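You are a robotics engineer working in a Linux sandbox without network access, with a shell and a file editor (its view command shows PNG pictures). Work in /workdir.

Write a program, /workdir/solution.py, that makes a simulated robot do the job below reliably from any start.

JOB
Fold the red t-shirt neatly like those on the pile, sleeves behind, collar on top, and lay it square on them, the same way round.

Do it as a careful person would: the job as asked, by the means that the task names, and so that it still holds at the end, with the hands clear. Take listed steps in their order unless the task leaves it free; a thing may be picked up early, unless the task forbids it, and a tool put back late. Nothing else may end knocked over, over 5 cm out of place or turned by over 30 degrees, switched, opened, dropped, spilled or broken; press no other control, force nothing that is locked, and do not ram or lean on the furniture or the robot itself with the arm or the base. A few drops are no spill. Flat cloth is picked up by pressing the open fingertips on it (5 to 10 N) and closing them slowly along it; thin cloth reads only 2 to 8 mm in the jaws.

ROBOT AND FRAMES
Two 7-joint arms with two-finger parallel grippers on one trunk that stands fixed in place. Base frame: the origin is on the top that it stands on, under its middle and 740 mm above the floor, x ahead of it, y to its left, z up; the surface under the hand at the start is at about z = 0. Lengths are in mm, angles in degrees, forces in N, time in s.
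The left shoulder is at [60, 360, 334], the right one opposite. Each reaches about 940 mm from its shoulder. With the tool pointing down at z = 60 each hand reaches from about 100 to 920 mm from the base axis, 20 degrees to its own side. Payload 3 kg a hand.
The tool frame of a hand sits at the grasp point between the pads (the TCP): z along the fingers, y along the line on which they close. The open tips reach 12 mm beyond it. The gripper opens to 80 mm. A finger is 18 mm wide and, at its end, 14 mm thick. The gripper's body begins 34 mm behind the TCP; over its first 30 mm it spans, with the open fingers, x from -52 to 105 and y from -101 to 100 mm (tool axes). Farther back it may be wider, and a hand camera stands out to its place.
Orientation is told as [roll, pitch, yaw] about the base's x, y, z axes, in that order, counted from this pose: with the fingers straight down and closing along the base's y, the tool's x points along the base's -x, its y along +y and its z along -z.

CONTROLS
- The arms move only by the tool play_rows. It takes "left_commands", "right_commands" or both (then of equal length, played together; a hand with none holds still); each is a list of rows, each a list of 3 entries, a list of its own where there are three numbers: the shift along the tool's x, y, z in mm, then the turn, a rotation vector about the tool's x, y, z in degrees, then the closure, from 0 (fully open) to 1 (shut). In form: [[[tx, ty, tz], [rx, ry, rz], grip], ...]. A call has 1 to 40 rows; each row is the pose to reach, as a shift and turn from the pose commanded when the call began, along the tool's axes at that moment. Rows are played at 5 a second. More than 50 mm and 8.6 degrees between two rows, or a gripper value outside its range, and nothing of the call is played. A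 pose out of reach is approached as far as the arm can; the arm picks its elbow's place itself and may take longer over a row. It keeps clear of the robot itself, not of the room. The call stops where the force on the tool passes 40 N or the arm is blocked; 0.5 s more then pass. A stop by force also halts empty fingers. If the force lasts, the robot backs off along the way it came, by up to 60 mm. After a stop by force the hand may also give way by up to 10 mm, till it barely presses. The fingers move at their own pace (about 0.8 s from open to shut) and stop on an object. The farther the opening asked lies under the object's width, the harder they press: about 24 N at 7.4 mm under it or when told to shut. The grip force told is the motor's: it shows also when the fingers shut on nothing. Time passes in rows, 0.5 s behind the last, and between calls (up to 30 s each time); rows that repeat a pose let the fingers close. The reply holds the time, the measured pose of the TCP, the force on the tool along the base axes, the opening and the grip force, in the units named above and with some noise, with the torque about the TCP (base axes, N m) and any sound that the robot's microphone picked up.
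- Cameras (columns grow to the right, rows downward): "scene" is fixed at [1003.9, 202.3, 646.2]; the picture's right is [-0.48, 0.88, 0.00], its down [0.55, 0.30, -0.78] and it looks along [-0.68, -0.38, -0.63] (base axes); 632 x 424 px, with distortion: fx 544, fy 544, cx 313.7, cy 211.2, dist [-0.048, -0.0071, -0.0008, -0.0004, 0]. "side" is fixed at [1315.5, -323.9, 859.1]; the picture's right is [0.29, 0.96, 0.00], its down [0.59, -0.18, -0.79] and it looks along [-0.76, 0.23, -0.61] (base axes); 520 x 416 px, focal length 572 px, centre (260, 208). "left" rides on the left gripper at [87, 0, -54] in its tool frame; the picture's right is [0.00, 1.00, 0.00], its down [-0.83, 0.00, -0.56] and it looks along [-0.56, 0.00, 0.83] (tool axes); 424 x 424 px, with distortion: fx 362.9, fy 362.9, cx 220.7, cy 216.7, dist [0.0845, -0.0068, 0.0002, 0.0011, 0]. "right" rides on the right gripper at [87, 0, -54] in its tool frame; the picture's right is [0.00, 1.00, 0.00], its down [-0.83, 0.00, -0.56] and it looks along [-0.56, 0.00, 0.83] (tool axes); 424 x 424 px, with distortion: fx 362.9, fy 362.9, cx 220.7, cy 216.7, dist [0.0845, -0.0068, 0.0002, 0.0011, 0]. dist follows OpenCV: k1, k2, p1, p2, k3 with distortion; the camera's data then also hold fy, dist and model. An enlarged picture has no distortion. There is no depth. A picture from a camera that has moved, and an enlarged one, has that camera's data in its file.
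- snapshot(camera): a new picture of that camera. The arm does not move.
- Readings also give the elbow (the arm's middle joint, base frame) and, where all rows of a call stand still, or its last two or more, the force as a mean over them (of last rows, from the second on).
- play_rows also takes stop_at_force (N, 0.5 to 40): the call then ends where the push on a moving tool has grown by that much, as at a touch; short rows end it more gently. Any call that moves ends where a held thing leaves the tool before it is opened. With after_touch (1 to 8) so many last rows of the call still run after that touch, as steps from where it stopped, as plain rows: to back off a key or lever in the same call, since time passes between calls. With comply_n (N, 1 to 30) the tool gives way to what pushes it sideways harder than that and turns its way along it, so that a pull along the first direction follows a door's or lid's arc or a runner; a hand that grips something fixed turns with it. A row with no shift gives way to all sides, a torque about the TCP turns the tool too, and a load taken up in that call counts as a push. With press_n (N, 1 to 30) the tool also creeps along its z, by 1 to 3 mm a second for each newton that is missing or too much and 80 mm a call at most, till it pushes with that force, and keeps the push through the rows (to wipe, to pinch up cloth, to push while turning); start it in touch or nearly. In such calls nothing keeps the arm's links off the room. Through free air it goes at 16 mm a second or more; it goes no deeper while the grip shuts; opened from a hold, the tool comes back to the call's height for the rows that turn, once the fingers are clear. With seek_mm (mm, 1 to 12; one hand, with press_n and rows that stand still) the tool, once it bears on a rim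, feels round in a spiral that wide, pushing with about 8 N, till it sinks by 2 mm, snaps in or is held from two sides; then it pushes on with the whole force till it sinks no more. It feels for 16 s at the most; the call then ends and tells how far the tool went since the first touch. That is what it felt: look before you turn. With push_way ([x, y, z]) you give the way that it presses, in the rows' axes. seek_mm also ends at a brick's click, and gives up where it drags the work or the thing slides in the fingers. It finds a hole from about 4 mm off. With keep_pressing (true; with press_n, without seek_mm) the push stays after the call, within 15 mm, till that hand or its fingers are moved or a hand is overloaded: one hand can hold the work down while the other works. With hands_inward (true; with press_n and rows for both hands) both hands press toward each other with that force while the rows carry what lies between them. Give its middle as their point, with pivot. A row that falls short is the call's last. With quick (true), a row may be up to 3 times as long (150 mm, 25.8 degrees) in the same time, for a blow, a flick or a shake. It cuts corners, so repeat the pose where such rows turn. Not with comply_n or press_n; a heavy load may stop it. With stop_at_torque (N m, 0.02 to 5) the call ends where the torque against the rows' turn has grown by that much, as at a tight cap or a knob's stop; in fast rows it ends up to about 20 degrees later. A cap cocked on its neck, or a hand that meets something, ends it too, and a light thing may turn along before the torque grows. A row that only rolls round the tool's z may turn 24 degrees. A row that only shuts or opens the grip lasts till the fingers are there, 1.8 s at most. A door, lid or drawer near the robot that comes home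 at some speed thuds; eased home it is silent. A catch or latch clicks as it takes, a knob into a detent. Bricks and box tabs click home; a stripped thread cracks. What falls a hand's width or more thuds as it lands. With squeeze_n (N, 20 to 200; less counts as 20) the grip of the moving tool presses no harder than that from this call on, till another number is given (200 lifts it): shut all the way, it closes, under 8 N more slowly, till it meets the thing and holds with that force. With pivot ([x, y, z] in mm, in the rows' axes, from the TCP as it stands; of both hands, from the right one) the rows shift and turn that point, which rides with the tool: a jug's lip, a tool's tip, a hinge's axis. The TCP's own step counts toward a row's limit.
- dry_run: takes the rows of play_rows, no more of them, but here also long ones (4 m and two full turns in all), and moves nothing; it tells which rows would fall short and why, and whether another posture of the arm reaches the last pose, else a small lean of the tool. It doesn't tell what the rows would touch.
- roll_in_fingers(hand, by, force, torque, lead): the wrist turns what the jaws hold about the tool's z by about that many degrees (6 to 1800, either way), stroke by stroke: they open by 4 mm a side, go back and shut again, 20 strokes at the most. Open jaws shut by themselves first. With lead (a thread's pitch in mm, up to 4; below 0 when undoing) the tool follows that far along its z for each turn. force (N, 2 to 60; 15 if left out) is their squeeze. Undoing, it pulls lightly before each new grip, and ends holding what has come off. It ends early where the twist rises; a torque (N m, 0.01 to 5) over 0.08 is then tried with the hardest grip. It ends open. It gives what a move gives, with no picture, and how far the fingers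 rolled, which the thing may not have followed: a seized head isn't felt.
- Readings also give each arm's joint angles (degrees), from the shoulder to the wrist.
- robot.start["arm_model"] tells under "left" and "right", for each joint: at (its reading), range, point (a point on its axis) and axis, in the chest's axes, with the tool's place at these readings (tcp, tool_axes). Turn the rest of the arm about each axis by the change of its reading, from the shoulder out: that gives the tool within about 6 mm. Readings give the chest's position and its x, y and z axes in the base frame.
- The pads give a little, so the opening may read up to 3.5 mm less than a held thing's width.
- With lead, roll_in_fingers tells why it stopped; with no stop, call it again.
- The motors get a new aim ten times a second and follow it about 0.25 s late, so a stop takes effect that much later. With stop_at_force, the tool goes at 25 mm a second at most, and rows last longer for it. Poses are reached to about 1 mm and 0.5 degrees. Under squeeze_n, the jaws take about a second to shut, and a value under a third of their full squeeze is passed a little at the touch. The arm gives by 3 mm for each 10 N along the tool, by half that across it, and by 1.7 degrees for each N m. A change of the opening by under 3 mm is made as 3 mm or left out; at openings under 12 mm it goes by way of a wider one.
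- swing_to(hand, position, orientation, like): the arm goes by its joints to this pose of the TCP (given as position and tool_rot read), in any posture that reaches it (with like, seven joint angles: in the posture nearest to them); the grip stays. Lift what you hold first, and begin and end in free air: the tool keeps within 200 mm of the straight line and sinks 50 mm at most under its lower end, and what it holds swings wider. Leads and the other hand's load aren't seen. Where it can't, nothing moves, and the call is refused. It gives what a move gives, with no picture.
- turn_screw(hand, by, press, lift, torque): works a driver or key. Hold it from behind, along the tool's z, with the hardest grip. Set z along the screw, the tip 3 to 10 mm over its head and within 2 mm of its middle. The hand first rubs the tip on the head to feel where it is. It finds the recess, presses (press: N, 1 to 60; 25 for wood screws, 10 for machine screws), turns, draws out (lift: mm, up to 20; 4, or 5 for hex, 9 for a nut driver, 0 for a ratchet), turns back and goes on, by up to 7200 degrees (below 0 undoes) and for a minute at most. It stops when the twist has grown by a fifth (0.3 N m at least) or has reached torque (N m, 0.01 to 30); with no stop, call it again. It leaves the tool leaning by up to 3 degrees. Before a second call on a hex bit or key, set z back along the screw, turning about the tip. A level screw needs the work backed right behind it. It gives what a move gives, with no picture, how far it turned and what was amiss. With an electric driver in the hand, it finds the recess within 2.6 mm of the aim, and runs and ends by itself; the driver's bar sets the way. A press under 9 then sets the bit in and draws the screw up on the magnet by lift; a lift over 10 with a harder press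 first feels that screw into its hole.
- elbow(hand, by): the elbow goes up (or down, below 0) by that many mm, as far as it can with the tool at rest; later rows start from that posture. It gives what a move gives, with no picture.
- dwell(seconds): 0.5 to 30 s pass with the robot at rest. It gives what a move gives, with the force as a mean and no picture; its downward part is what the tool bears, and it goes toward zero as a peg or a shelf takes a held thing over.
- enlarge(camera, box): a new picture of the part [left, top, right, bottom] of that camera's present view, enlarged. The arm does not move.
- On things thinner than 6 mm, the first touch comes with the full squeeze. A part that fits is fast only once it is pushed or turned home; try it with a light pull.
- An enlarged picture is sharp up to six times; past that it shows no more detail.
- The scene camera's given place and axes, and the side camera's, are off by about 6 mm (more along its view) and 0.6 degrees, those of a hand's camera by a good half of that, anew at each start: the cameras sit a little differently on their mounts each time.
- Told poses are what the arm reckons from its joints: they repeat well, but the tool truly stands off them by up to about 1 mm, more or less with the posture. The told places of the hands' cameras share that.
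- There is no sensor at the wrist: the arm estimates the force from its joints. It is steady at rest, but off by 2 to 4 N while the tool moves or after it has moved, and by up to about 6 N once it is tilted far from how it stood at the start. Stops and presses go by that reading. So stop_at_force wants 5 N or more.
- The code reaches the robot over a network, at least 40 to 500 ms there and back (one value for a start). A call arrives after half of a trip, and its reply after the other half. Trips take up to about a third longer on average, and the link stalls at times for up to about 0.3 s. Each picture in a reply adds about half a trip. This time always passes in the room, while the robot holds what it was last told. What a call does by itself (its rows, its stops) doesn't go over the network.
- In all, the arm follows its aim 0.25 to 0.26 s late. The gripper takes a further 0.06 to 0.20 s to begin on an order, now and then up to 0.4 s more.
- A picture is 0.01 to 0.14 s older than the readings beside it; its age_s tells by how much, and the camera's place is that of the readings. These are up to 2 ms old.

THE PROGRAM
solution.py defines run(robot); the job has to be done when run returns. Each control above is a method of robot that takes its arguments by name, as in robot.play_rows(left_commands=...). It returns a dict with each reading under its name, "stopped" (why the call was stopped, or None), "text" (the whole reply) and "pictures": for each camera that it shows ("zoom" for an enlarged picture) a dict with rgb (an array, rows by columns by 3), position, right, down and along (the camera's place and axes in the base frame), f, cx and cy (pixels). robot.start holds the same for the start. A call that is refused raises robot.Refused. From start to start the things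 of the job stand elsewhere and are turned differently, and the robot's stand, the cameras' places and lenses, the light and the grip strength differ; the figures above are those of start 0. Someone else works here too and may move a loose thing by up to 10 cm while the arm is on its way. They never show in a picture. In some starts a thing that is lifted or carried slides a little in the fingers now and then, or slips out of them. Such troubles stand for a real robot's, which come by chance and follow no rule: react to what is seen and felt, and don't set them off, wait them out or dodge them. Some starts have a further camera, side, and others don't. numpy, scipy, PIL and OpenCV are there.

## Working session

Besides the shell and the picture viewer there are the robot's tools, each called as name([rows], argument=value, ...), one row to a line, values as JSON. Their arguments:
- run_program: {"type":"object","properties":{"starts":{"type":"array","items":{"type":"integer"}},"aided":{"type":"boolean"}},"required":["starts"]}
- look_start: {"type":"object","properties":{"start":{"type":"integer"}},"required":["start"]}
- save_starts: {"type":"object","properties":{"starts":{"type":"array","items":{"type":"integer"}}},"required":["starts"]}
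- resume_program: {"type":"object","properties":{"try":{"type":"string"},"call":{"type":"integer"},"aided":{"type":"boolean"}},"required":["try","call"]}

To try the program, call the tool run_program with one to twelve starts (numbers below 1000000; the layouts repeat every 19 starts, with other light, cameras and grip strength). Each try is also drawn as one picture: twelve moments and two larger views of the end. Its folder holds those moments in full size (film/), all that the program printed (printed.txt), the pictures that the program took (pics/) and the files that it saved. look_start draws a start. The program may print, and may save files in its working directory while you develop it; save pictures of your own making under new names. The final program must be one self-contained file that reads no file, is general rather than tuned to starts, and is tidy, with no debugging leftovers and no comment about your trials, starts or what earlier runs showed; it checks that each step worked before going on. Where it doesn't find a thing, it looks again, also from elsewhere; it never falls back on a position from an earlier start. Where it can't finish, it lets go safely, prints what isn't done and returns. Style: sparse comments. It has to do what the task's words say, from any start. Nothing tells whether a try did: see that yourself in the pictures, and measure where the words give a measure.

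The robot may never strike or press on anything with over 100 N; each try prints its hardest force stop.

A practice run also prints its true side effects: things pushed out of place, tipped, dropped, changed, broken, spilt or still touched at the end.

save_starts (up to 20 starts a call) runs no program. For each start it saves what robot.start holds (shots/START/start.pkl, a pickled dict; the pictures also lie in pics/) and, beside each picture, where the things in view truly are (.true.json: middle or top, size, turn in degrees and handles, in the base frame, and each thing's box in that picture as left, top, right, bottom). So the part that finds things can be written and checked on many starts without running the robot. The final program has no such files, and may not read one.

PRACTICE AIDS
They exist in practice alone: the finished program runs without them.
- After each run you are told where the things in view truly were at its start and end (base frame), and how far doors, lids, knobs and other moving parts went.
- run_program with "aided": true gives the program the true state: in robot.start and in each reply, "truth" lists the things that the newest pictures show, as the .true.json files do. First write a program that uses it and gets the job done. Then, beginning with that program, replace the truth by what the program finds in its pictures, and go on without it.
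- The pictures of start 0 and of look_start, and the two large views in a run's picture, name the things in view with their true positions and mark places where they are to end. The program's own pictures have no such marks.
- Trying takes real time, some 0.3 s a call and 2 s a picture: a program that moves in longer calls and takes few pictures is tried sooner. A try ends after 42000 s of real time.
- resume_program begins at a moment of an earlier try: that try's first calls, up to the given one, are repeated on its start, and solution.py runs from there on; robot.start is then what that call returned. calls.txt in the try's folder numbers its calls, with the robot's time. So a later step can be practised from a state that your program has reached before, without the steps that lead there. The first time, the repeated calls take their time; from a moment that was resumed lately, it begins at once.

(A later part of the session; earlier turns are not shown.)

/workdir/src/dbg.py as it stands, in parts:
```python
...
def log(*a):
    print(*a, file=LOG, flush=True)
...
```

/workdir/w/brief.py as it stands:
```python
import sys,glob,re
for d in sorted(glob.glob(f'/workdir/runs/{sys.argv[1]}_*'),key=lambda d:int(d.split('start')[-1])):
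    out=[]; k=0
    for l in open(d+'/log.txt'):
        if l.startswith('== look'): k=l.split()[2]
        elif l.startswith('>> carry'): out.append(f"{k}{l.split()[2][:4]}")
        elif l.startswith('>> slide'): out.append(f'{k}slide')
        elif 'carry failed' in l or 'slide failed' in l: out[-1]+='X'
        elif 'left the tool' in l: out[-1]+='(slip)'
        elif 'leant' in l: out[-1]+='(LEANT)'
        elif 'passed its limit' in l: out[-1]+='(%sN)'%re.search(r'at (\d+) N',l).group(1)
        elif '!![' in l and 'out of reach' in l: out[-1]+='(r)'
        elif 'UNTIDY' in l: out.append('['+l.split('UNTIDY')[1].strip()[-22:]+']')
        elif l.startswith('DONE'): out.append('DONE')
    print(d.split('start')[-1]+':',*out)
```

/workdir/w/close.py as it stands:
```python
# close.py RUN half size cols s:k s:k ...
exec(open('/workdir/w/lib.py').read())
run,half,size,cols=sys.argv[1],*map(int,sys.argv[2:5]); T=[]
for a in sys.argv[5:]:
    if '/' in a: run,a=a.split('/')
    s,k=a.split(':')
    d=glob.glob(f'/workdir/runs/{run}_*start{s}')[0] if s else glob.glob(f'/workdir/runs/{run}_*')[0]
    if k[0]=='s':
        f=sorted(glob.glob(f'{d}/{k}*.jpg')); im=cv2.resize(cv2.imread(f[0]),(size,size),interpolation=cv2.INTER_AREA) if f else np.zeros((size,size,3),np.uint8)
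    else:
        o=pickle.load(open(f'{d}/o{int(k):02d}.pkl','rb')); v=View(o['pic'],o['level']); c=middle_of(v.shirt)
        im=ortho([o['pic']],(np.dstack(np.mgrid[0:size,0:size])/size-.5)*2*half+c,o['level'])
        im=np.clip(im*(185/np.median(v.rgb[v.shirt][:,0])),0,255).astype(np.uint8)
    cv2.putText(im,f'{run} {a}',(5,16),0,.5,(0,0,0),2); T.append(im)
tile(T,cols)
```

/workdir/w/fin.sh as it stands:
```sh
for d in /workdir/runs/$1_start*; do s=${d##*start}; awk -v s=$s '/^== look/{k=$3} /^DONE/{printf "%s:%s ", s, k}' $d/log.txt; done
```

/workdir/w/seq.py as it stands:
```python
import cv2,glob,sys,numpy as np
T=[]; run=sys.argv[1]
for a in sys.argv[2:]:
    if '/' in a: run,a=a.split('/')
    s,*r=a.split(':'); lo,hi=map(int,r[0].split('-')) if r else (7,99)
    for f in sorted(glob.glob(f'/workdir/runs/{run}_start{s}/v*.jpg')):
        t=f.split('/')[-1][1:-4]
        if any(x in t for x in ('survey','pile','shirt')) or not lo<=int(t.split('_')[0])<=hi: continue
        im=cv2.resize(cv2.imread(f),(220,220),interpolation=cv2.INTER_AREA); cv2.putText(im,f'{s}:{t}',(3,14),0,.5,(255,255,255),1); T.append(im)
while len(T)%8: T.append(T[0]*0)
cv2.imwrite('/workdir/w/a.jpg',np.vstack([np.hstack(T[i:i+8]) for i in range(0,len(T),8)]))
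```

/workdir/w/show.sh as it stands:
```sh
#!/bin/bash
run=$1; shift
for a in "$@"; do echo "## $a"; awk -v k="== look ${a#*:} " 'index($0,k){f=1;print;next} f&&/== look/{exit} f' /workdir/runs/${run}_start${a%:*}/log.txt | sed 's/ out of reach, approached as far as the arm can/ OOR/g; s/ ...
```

View /workdir/w/a.jpg

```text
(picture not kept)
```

```bash
cd /workdir; W=260 bash w/show.sh 028 118:18 99:18 62:14; python w/t31.py 028 | tail -20
```

```text
## 118:18
== look 18 shirt call121 t315 0.48 53.0
   measured [467, -23] -6 [185, 430] 0.868 bulge 6 True 0.0 [[-90, 83], [-89, 90], [-80, 83], [-71, 73]]
   strip [467, -23] -6 [185, 430] 0.868 [[-89, 82], [-90, 92], [-83, 84], [-73, 74], [-72, 72]]
>> carry halve 19 {'l': [[646, 29, 14, -96, -4], [279, 70, 33, -95, 2]], 'r': [[626, -106, 14, 84, -4], [272, -72, 33, 84, -4]]}
 #122 travel n14 R2790 t320.3 l[646, 28] z100.1 w29.6 F-0 r[625, -106] z100.1 w30.0 F0 
 #123 approach elbow[321, 299, 521] R2791 t321.2 l[646, 28] z100.1 w29.6 F0 ['left hand OOR: row 1']
 #124 pinch n6 R2802 t323.0 l[646, 28] z23.1 w29.6 F0 r[626, -106] z22.8 w30.0 F1 
 #125 press n5 R2818 t324.6 l[647, 27] z15.0 w29.6 F9 r[627, -105] z16.6 w30.0 F6 
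 #126 pinch n6 R2843 t326.4 l[626, 30] z16.7 w3.4 F1 r[607, -104] z19.3 w0.8 F0 
 #127 let_go n10 R2876 t329.1 r[622, -106] z95.8 w29.6 F-0 
 #128 pinch n6 R2895 t330.9 r[622, -106] z23.2 w37.6 F0 
 #129 press n5 R2912 t332.5 r[622, -105] z16.6 w37.6 F6 
 #130 pinch n6 R2935 t334.3 r[598, -102] z19.0 w0.0 F1 
 #131 let_go n10 R2967 t336.9 r[612, -103] z95.7 w30.0 F0 
 #132 pinch n6 R2988 t338.7 r[618, -106] z23.1 w46.0 F-0 
 #133 press n5 R3007 t340.4 r[619, -105] z16.8 w46.0 F5 
 #134 pinch n6 R3029 t342.2 r[588, -102] z20.3 w2.7 F0 
 #135 carry n18 R3077 t346.4 l[280, 70] z33.5 w3.4 F2 r[272, -72] z33.6 w2.7 F1 
 #136 let_go n10 R3110 t349.0 l[244, 74] z109.5 w30.4 F0 r[238, -69] z109.7 w30.0 F-1 
 #137 travel n13 R3118 t352.2 l[365, -93] z384.5 w80.2 F1 r[430, -500] z259.0 w79.0 F0 
## 99:18
== look 18 shirt call117 t325 0.47 44.0
   measured [438, -29] -8 [181, 427] 0.869 bulge 8 True 0.0 [[-88, 79], [-87, 89], [-73, 87], [-65, 75]]
   strip [438, -29] -8 [181, 427] 0.869 [[-87, 80], [-88, 88], [-74, 87], [-68, 78], [-65, 73]]
>> carry halve 16 {'l': [[618, 10, 14, -98, -4], [252, 76, 33, -97, -4]], 'r': [[590, -123, 14, 82, -4], [240, -66, 33, 82, -1]]}
 #118 travel n14 R2812 t329.6 l[617, 9] z100.8 w30.2 F-0 r[589, -122] z99.3 w30.6 F2 
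 #119 pinch n6 R2823 t331.4 l[618, 10] z22.5 w30.2 F0 r[589, -124] z22.4 w30.6 F-0 
 #120 press n5 R2848 t333.5 l[619, 9] z15.2 w30.4 F6 r[591, -123] z15.4 w29.4 F6 
 #121 pinch n6 R2873 t335.2 l[599, 12] z18.0 w4.0 F1 r[571, -120] z17.6 w2.3 F-1 
 #122 carry n18 R2926 t339.4 l[252, 77] z33.7 w4.0 F2 r[240, -66] z34.4 w2.3 F2 
 #123 let_go n10 R2964 t342.1 l[218, 84] z109.4 w30.4 F1 r[206, -60] z110.8 w30.0 F-0 
 #124 rise elbow[15, 290, 650] R2966 t343.1 l[218, 84] z109.3 w30.4 F1 ['left hand OOR: row 1']
 #125 travel n14 R2971 t346.7 l[318, -92] z383.8 w79.4 F1 r[431, -501] z259.1 w80.0 F-2 
## 62:14
== look 14 shirt call95 t288 0.49 41.0
   measured [423, 47] 13 [186, 439] 0.886 bulge 5 True 0.0 [[-92, 90], [-91, 91], [-82, 84], [-74, 83]]
   strip [423, 47] 13 [186, 439] 0.886 [[-93, 90], [-92, 92], [-86, 85], [-76, 78], [-74, 83]]
>> carry halve 16 {'l': [[592, 151, 14, -77, -4], [211, 71, 33, -74, 0]], 'r': [[625, 19, 14, 103, -4], [242, -68, 33, 103, -4]]}
 #96 travel n15 R2461 t294.4 l[593, 151] z100.7 w29.9 F1 r[624, 20] z100.1 w29.7 F-1 
 #97 pinch n6 R2481 t296.4 l[592, 151] z22.4 w29.9 F1 r[624, 20] z22.6 w29.7 F-0 
 #98 press n5 R2521 t298.1 l[593, 151] z16.4 w30.1 F7 r[625, 20] z16.6 w29.9 F8 
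 #99 pinch n6 R2569 t300.1 l[573, 146] z20.3 w2.6 F1 r[606, 15] z18.2 w2.6 F1 
 #100 carry n19 R2685 t305.2 l[212, 71] z33.3 w2.6 F3 r[241, -67] z33.5 w2.6 F0 
 #101 let_go n10 R2745 t308.1 l[177, 64] z109.1 w29.8 F1 r[207, -75] z109.6 w30.5 F-1 
 #102 travel n29 R2765 t314.8 l[430, 500] z259.8 w79.8 F-0 r[298, 100] z384.0 w80.0 F-1 
118 15  1 up  53 reach 157 start 150 end  56 -> edge(table)  87 (fit)  80 other moved -6 | up 342 reach 184 start 168 end  31 -> edge(table)  90 (fit)  80 other moved  0 | mid 94 92 87
118 16 -1 up  31 reach 159 start 152 end  57 -> edge(table)  91 (fit)  54 other moved  6 | up 337 reach 206 start 187 end  29 -> edge(table)  77 (fit)  55 other moved-12 | mid 92 87 76
121 11  1 up  50 reach 161 start 156 end  52 -> edge(table)  93 (fit)  88 other moved -3 | up 345 reach 209 start 192 end  10 -> edge(table)  88 (fit)  87 other moved  2 | mid 93 89 84
121 12 -1 up  31 reach 151 start 145 end  56 -> edge(table)  96 (fit)  28 other moved -2 | up 337 reach 237 start 219 end   2 -> edge(table)  87 (fit)   7 other moved-29 | mid 106 100 85
122 14  1 up  32 reach 154 start 149 end  55 -> edge(table)  87 (fit)  87 other moved  1 | up 337 reach 210 start 195 end  18 -> edge(table)  86 (fit)  83 other moved  3 | mid 87 86 87
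122 15 -1 up  25 reach 157 start 150 end  52 -> edge(table)  89 (fit)  74 other moved -4 | up 337 reach 184 start 167 end  45 -> edge(table)  71 (fit)  77 other moved  1 | mid 89 79 68
62 11  1 up  28 reach 157 start 152 end  49 -> edge(table)  83 (fit)  85 other moved  0 | up 339 reach 197 start 181 end  29 -> edge(table)  90 (fit)  83 other moved  1 | mid 90 90 91
62 12 -1 up  34 reach 156 start 149 end  54 -> edge(table)  94 (fit) 107 other moved  2 | up 335 reach 201 start 184 end  34 -> edge(table)  81 (fit)  80 other moved -8 | mid 95 90 83
98 11  1 up  54 reach 159 start 154 end  48 -> edge(table)  84 (fit)  74 other moved -4 | up 340 reach 182 start 166 end  36 -> edge(table)  87 (fit)  85 other moved -1 | mid 88 88 87
98 12 -1 up  51 reach 157 start 150 end  57 -> edge(table)  67 (fit)   8 other moved 19 | up 337 reach 242 start 223 end  -3 -> edge(table)  74 (fit)   2 other moved -1 | mid 76 77 74
99 15  1 up  41 reach 156 start 150 end  51 -> edge(table)  87 (fit)  75 other moved -8 | up 339 reach 204 start 187 end  23 -> edge(table)  83 (fit)  69 other moved  2 | mid 93 97 83
99 16 -1 up  49 reach 161 start 151 end  57 -> edge(table)  88 (fit)  93 other moved  7 | up 335 reach 194 start 177 end  39 -> edge(table)  73 (fit)  72 other moved  5 | mid 89 80 71
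```

```bash
cd /workdir; time python w/lays.py 028 | grep hem; python w/seq.py 028 101:9-15 115:8-15 123:10-15 124:8-14 127:9-15 129:10-16
```

```text
hem 028/101:12 0.42 2 18 turn 2 span 271 room 19 shoulder hemcov topcov cuff -> hem
hem 028/101:14 0.38 2 47 turn -1 span 280 room 21 shoulder topcov -> shou
hem 028/115:11 0.33 4 27 turn 0 span 276 room 26 side shoulder hemcov topcov cuff -> hem
hem 028/115:13 0.37 2 26 turn 0 span 274 room 26 side shoulder hemcov topcov cuff -> corn
hem 028/118:10 0.39 1 18 turn 1 span 272 room 28 side shoulder topcov cuff -> hem
hem 028/118:12 0.39 4 19 turn 1 span 274 room 27 shoulder topcov cuff -> shou
hem 028/118:15 0.44 0 38 turn 1 span 281 room 27 -> fold
hem 028/121:11 0.5 5 43 turn 1 span 276 room 15 -> fold
hem 028/122:12 0.56 -2 27 turn 0 span 274 room 23 shoulder cuff -> hem
hem 028/122:14 0.63 2 27 turn -2 span 276 room 27 -> fold
hem 028/123:14 0.59 -5 25 turn 1 span 282 room 20 UP -> swap
hem 028/124:11 0.28 -12 27 turn -4 span 275 room 15 side shoulder hemcov topcov cuff -> hem
hem 028/124:13 0.31 2 26 turn -1 span 277 room 14 side shoulder hemcov topcov width cuff -> corn
hem 028/127:12 0.42 -2 36 turn -1 span 276 room 23 shoulder topcov -> hem
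hem 028/127:14 0.45 0 28 turn -1 span 274 room 24 shoulder -> shou
hem 028/129:13 0.36 -3 30 turn 2 span 276 room 18 side shoulder hemcov topcov cuff -> hem
hem 028/129:15 0.41 3 14 turn 0 span 277 room 26 shoulder hemcov topcov cuff -> corn
hem 028/62:11 0.52 -1 22 turn -2 span 276 room 21 -> fold
hem 028/98:11 0.45 7 45 turn 2 span 278 room 19 -> fold
hem 028/99:12 0.55 -4 37 turn 3 span 278 room 25 UP -> swap
hem 028/99:15 0.36 1 57 turn -3 span 277 room 20 -> fold
sho 028/101:9 0.29 -25 365 turn 3 span 273 room -400 side shoulder hemcov topcov cuff UP -> corn
sho 028/118:13 0.3 31 351 turn -3 span 274 room -357 side shoulder hemcov topcov width cuff UP -> hem
sho 028/123:12 0.36 -23 325 turn 13 span 253 room -104 shoulder hemcov topcov cuff -> hem
sho 028/124:8 0.41 -2 333 turn 7 span 276 room 20 shoulder hemcov topcov cuff UP -> swap
sho 028/127:8 0.29 -152 95 turn -88 span 194 room -32 shoulder hemcov topcov beyond cuff UP -> corn
sho 028/129:10 0.27 -47 393 turn 12 span 191 room 21 side shoulder hemcov topcov width cuff UP -> swap
sho 028/62:9 0.58 -4 378 turn 4 span 263 room -216 -> hem
real	0m12.994s
user	0m12.741s
sys	0m0.463s
```

View /workdir/w/a.jpg

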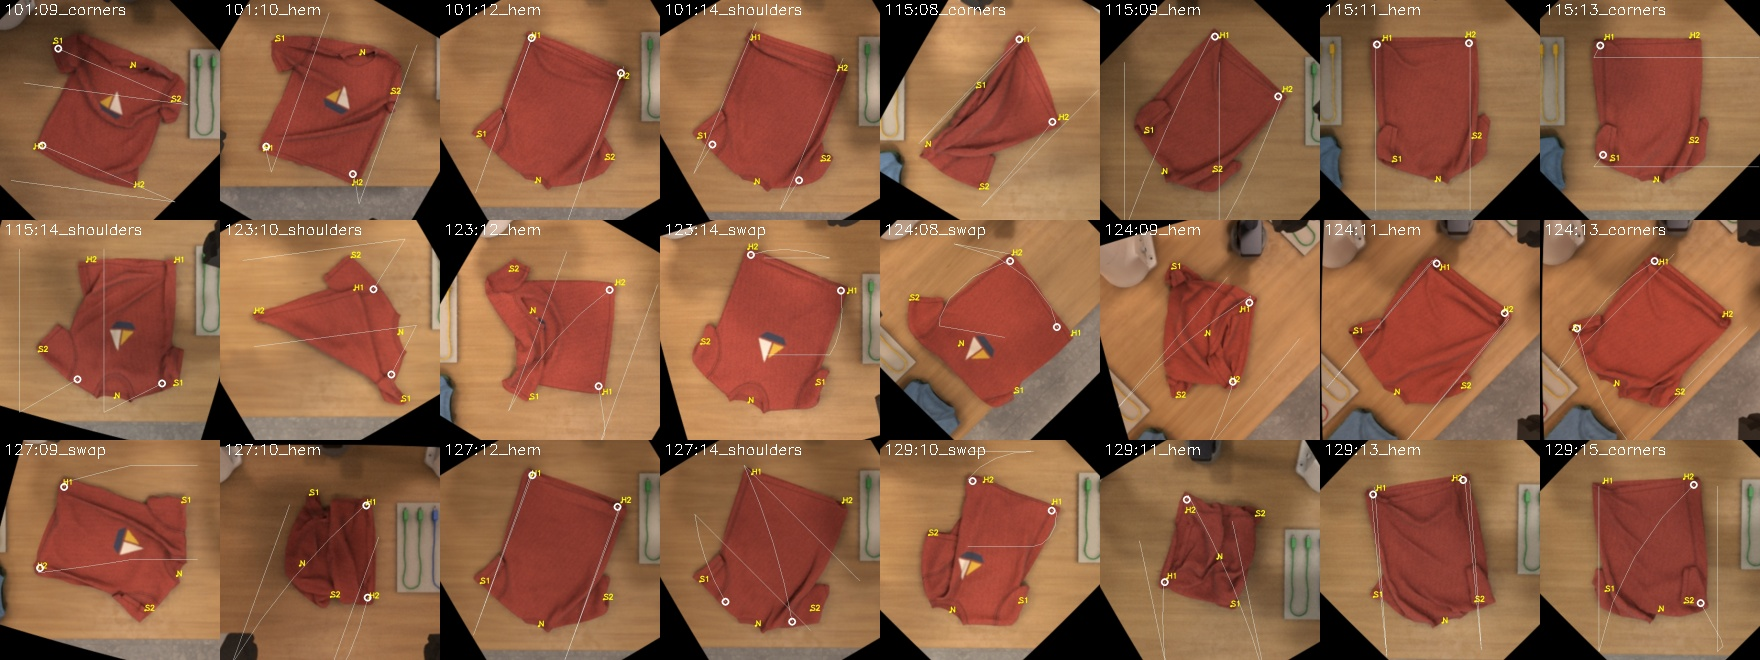

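```bash
cd /workdir; ls old runs | head -150 | tr '\n' ' '; grep -l -i "def tug\|def pull\|def draw_out\|def untuck" -r old | head
```

```text
old: 005 006 008 016 017 025 026 027 028 exp_drag.py exp_dry.py exp_smooth.py  runs: 002_start0 003_start0 003_start1 003_start3 003_start4 004_start0 004_start1 004_start11 004_start12 004_start14 004_start15 004_start16 004_start19 004_start23 004_start3 004_start4 004_start5 005_start0 005_start1 005_start10 005_start11 005_start2 005_start3 005_start4 005_start5 005_start6 005_start7 005_start8 005_start9 006_start0 006_start1 006_start10 006_start11 006_start2 006_start3 006_start4 006_start5 006_start6 006_start7 006_start8 006_start9 007_start0 007_start1 007_start10 007_start11 007_start12 007_start18 007_start19 007_start2 007_start21 007_start3 007_start4 007_start5 008_start0 008_start1 008_start10 008_start11 008_start2 008_start3 008_start4 008_start5 008_start6 008_start7 008_start8 008_start9 009_start0 010_start0 011_start0 012_start0 013_start0 014_start0 014_start7 015_start2 016_start20 016_start22 016_start24 016_start25 016_start26 016_start27 016_start28 016_start29 016_start32 016_start36 016_start37 016_start40 017_start30 017_start31 017_start33 017_start34 017_start35 017_start38 017_start41 017_start42 017_start44 017_start48 017_start56 017_start59 018_start0 018_start1 018_start3 018_start4 018_start5 018_start6 019_start38 020_start38 021_start38 022_start38 023_start38 024_start38 025_start57 025_start58 025_start62 025_start64 025_start65 025_start66 025_start67 025_start74 025_start75 025_start78 025_start86 025_start89 026_start101 026_start105 026_start106 026_start107 026_start109 026_start113 026_start94 026_start95 026_start96 026_start97 026_start98 026_start99 027_start114 027_start115 
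```

```bash
cd /workdir
A=""; for a in $(bash w/fin.sh 027); do A="$A $a ${a%:*}:s${a#*:}"; done; echo $A; python w/close.py 027 150 440 4 $A; ls runs/027_start114 | grep -v "^[vo][0-9]" | tr '\n' ' '
```

```text
114:40 114:s40 115:20 115:s20 116:33 116:s33 117:22 117:s22 122:19 122:s19 123:40 123:s40 129:20 129:s20
calls.txt film.png full.jsonl log.txt printed.txt s22_packet_scene.jpg s22_packet_side.jpg s35_packet_scene.jpg s35_packet_side.jpg s39_packet_scene.jpg s40_packet_scene.jpg solution.py 
```

View /workdir/w/a.jpg

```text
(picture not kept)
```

```bash
cd /workdir
cat > w/t55.py <<'E'
import glob,re,sys,collections
S=collections.defaultdict(list)
for run in sys.argv[1:]:
  for d in sorted(glob.glob(f'/workdir/runs/{run}_*')):
    s=d.split('start')[-1]; M=[]; flip=None
    for l in open(d+'/log.txt'):
        if l.startswith('== look'): k=int(l.split()[2])
        if l.startswith('   lay') and 'True' in l: flip='flip' in l
        if l.startswith('>> carry'): M.append([l.split()[2][:4]+('F' if l.split()[2]=='hem' and flip else ''),k,True])
        if 'carry failed' in l: M[-1][2]=False
    for a,b,c in zip(M,M[1:],M[2:]):
        if b[0][:3]=='hem' and b[2]: S[(b[0],a[0])].append((c[0]=='fold',f'{run}/{s}:{c[1]}'))
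for key,v in sorted(S.items()): print(key,sum(x for x,_ in v),'/',len(v),*[n for x,n in v if not x])
E
python w/t55.py 025 026 027 028; python w/brief.py 027
```

```text
('hem', 'corn') 3 / 4 028/115:11
('hem', 'ends') 0 / 3 026/109:10 027/114:30 028/118:10
('hem', 'fold') 0 / 1 026/113:19
('hem', 'hem') 4 / 14 026/95:14 026/97:13 027/114:13 027/116:14 027/132:27 028/115:13 028/118:12 028/124:13 028/127:14 028/129:15
('hem', 'hemF') 7 / 11 026/95:19 027/116:21 027/124:25 028/101:14
('hem', 'shou') 12 / 14 025/64:11 028/123:14
('hem', 'swap') 9 / 21 026/95:12 026/96:15 026/97:11 027/114:11 027/116:12 027/123:30 027/132:25 028/122:12 028/124:11 028/127:12 028/129:13 028/99:12
('hemF', 'corn') 5 / 9 027/117:11 027/124:23 027/132:10 028/101:12
('hemF', 'ends') 2 / 2
('hemF', 'shou') 2 / 9 026/95:17 026/96:18 027/114:17 027/116:19 027/118:30 027/121:11 027/123:11
114: 5hang 6shou 7corn 8swap 9hem(r) 11hem 13shou 15hem 17hem(52N) 19fold 20fold 21halv 23slide [lded shirt is not neat] 25hang 26hang 27ends 28hem 30hem(54N) 32fold 33fold 34halv 36slide 38stac DONE
115: 5hang 6hang 7shou 8shou 9corn 10hem 12fold 13fold 14halv 16slide 18stac DONE
116: 5hang 6hang 7hang 8ends 9swap 10hem 12hem 14corn 15shou(54N) 16shou(r) 17hem(54N) 19hem 21shou 22hem 24fold(51N) 25fold 26halv 28slide 30stac 32slide DONE
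117: 5hang 6hang 7ends(58N) 8corn 9hem 11hem(51N) 13fold 15fold 16halv(r) 18slide 20stac DONE
118: 5hang 6hang 7ends 8corn 9shou 10swap 11hem 13fold 14fold 15halv 17slide 19stac 21slide [lded shirt is not neat] 23hang 24hang 25ends 26shou 28hem 30hem 32fold 33fold 34halv [lded shirt is not neat]
121: 5hang 6hang 7ends 8shou 9hem 11hem(47N) 13fold 14fold 15halv [lded shirt is not neat] 17hang 18hang 19ends 20shou 21swap 22hem 24fold 25fold 26halv 28slide 30stac [lded shirt is not neat] 33hang
122: 5hang 6hang 7ends 8swap 9hem 11fold 12fold 13halv 15slide 17stac DONE
123: 5hang 6hang 7ends 8shou 9hem 11hem(52N) 13fold 14fold 15halv 17slide 19stac [lded shirt is not neat] 22hang 23hang 24hang 25ends 26shou 27swap 28hem 30hem(60N)(64N) 32fold 33fold 34halv 36slide 38stac DONE
124: 5hang 6hang 7ends 8shou 9hem 11fold 12fold 13halv [lded shirt is not neat] 15hangX 16hang 17hang 18hang 19ends 20corn 21hem(r)(r)(r)(r)(r) 23hem 25shou 26hem 28fold 30fold(49N) 31halv [lded shirt is not neat]
127: 5hang 6hang 7ends 8shou 9hem 11fold 12fold 13halv [lded shirt is not neat] 15hang 16hang 17ends 19corn 20hem 22fold 23fold(53N) 24halv 26slide [lded shirt is not neat] 28hang 29hang 30ends 32shou
129: 5hang 6shou 7corn 9hem 11fold 13fold 14halv 16slide 18stac DONE
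132: 5hang 6hang 7shou 8corn 9hem 10hem 12fold(55N) 13fold 14halv 16slide [lded shirt is not neat] 18hang 19hang 20ends(52N) 21corn(r)(r) 22swap(r)(r) 23hem 25hem 27corn(LEANT) 28hem(52N)
```

```bash
cd /workdir; python w/close.py 026 290 250 7 026/95:12 026/96:15 026/97:11 027/114:11 027/116:12 027/123:30 027/132:25 028/122:12 028/124:11 028/127:12 028/129:13 028/115:11 028/118:10 027/114:30 026/95:17 026/96:18 027/114:17 027/116:19 027/118:30 027/121:11 027/123:11 027/117:11 027/124:23 027/132:10 028/101:12 027/116:21 027/124:25 028/101:14; python w/lays.py 026 027 | grep "^hem" | grep -v "> fold" | cut -d' ' -f2,3,5,10-
```

```text
026/109:10 0.54 32 room 24 UP -> swap
026/113:19 0.57 61 room -4 cuff -> shou
026/95:12 0.35 61 room 21 side shoulder hemcov topcov width cuff -> hem
026/95:14 0.33 54 room 23 hemcov cuff -> shou
026/95:17 0.42 19 room 20 shoulder hemcov topcov cuff -> hem
026/95:19 0.5 42 room 24 cuff -> shou
026/96:15 0.26 35 room 24 side shoulder hemcov topcov cuff -> shou
026/96:18 0.4 19 room 27 shoulder hemcov topcov cuff -> hem
026/97:11 0.34 63 room -4 side hemcov width -> hem
026/97:13 0.37 63 room -5 hemcov cuff -> shou
027/114:11 0.48 77 room 20 side hemcov width -> hem
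027/114:13 0.44 75 room 18 cuff -> shou
027/114:17 0.49 37 room 25 side shoulder topcov width cuff -> hem
027/114:30 0.39 26 room 20 side width -> hem
027/116:12 0.26 18 room -3 side shoulder hemcov topcov beyond width cuff -> hem
027/116:14 0.27 20 room 10 side shoulder hemcov topcov width cuff -> corn
027/116:19 0.43 16 room 2 shoulder hemcov topcov cuff -> hem
027/116:21 0.35 73 room -17 hemcov width -> shou
027/117:11 0.65 32 room 19 width -> hem
027/118:30 0.37 53 room 22 hemcov -> hem
027/121:11 0.64 33 room 23 cuff -> hem
027/123:11 0.49 34 room 24 side -> hem
027/123:30 0.35 49 room 20 side beyond -> hem
027/124:23 0.32 25 room 6 side shoulder hemcov topcov cuff -> hem
027/124:25 0.4 55 room 3 hemcov cuff -> shou
027/132:10 0.45 32 room -4 shoulder cuff -> hem
027/132:25 0.26 19 room -4 side shoulder hemcov topcov width cuff -> hem
027/132:27 0.29 21 room -9 side shoulder hemcov topcov width cuff -> corn
```

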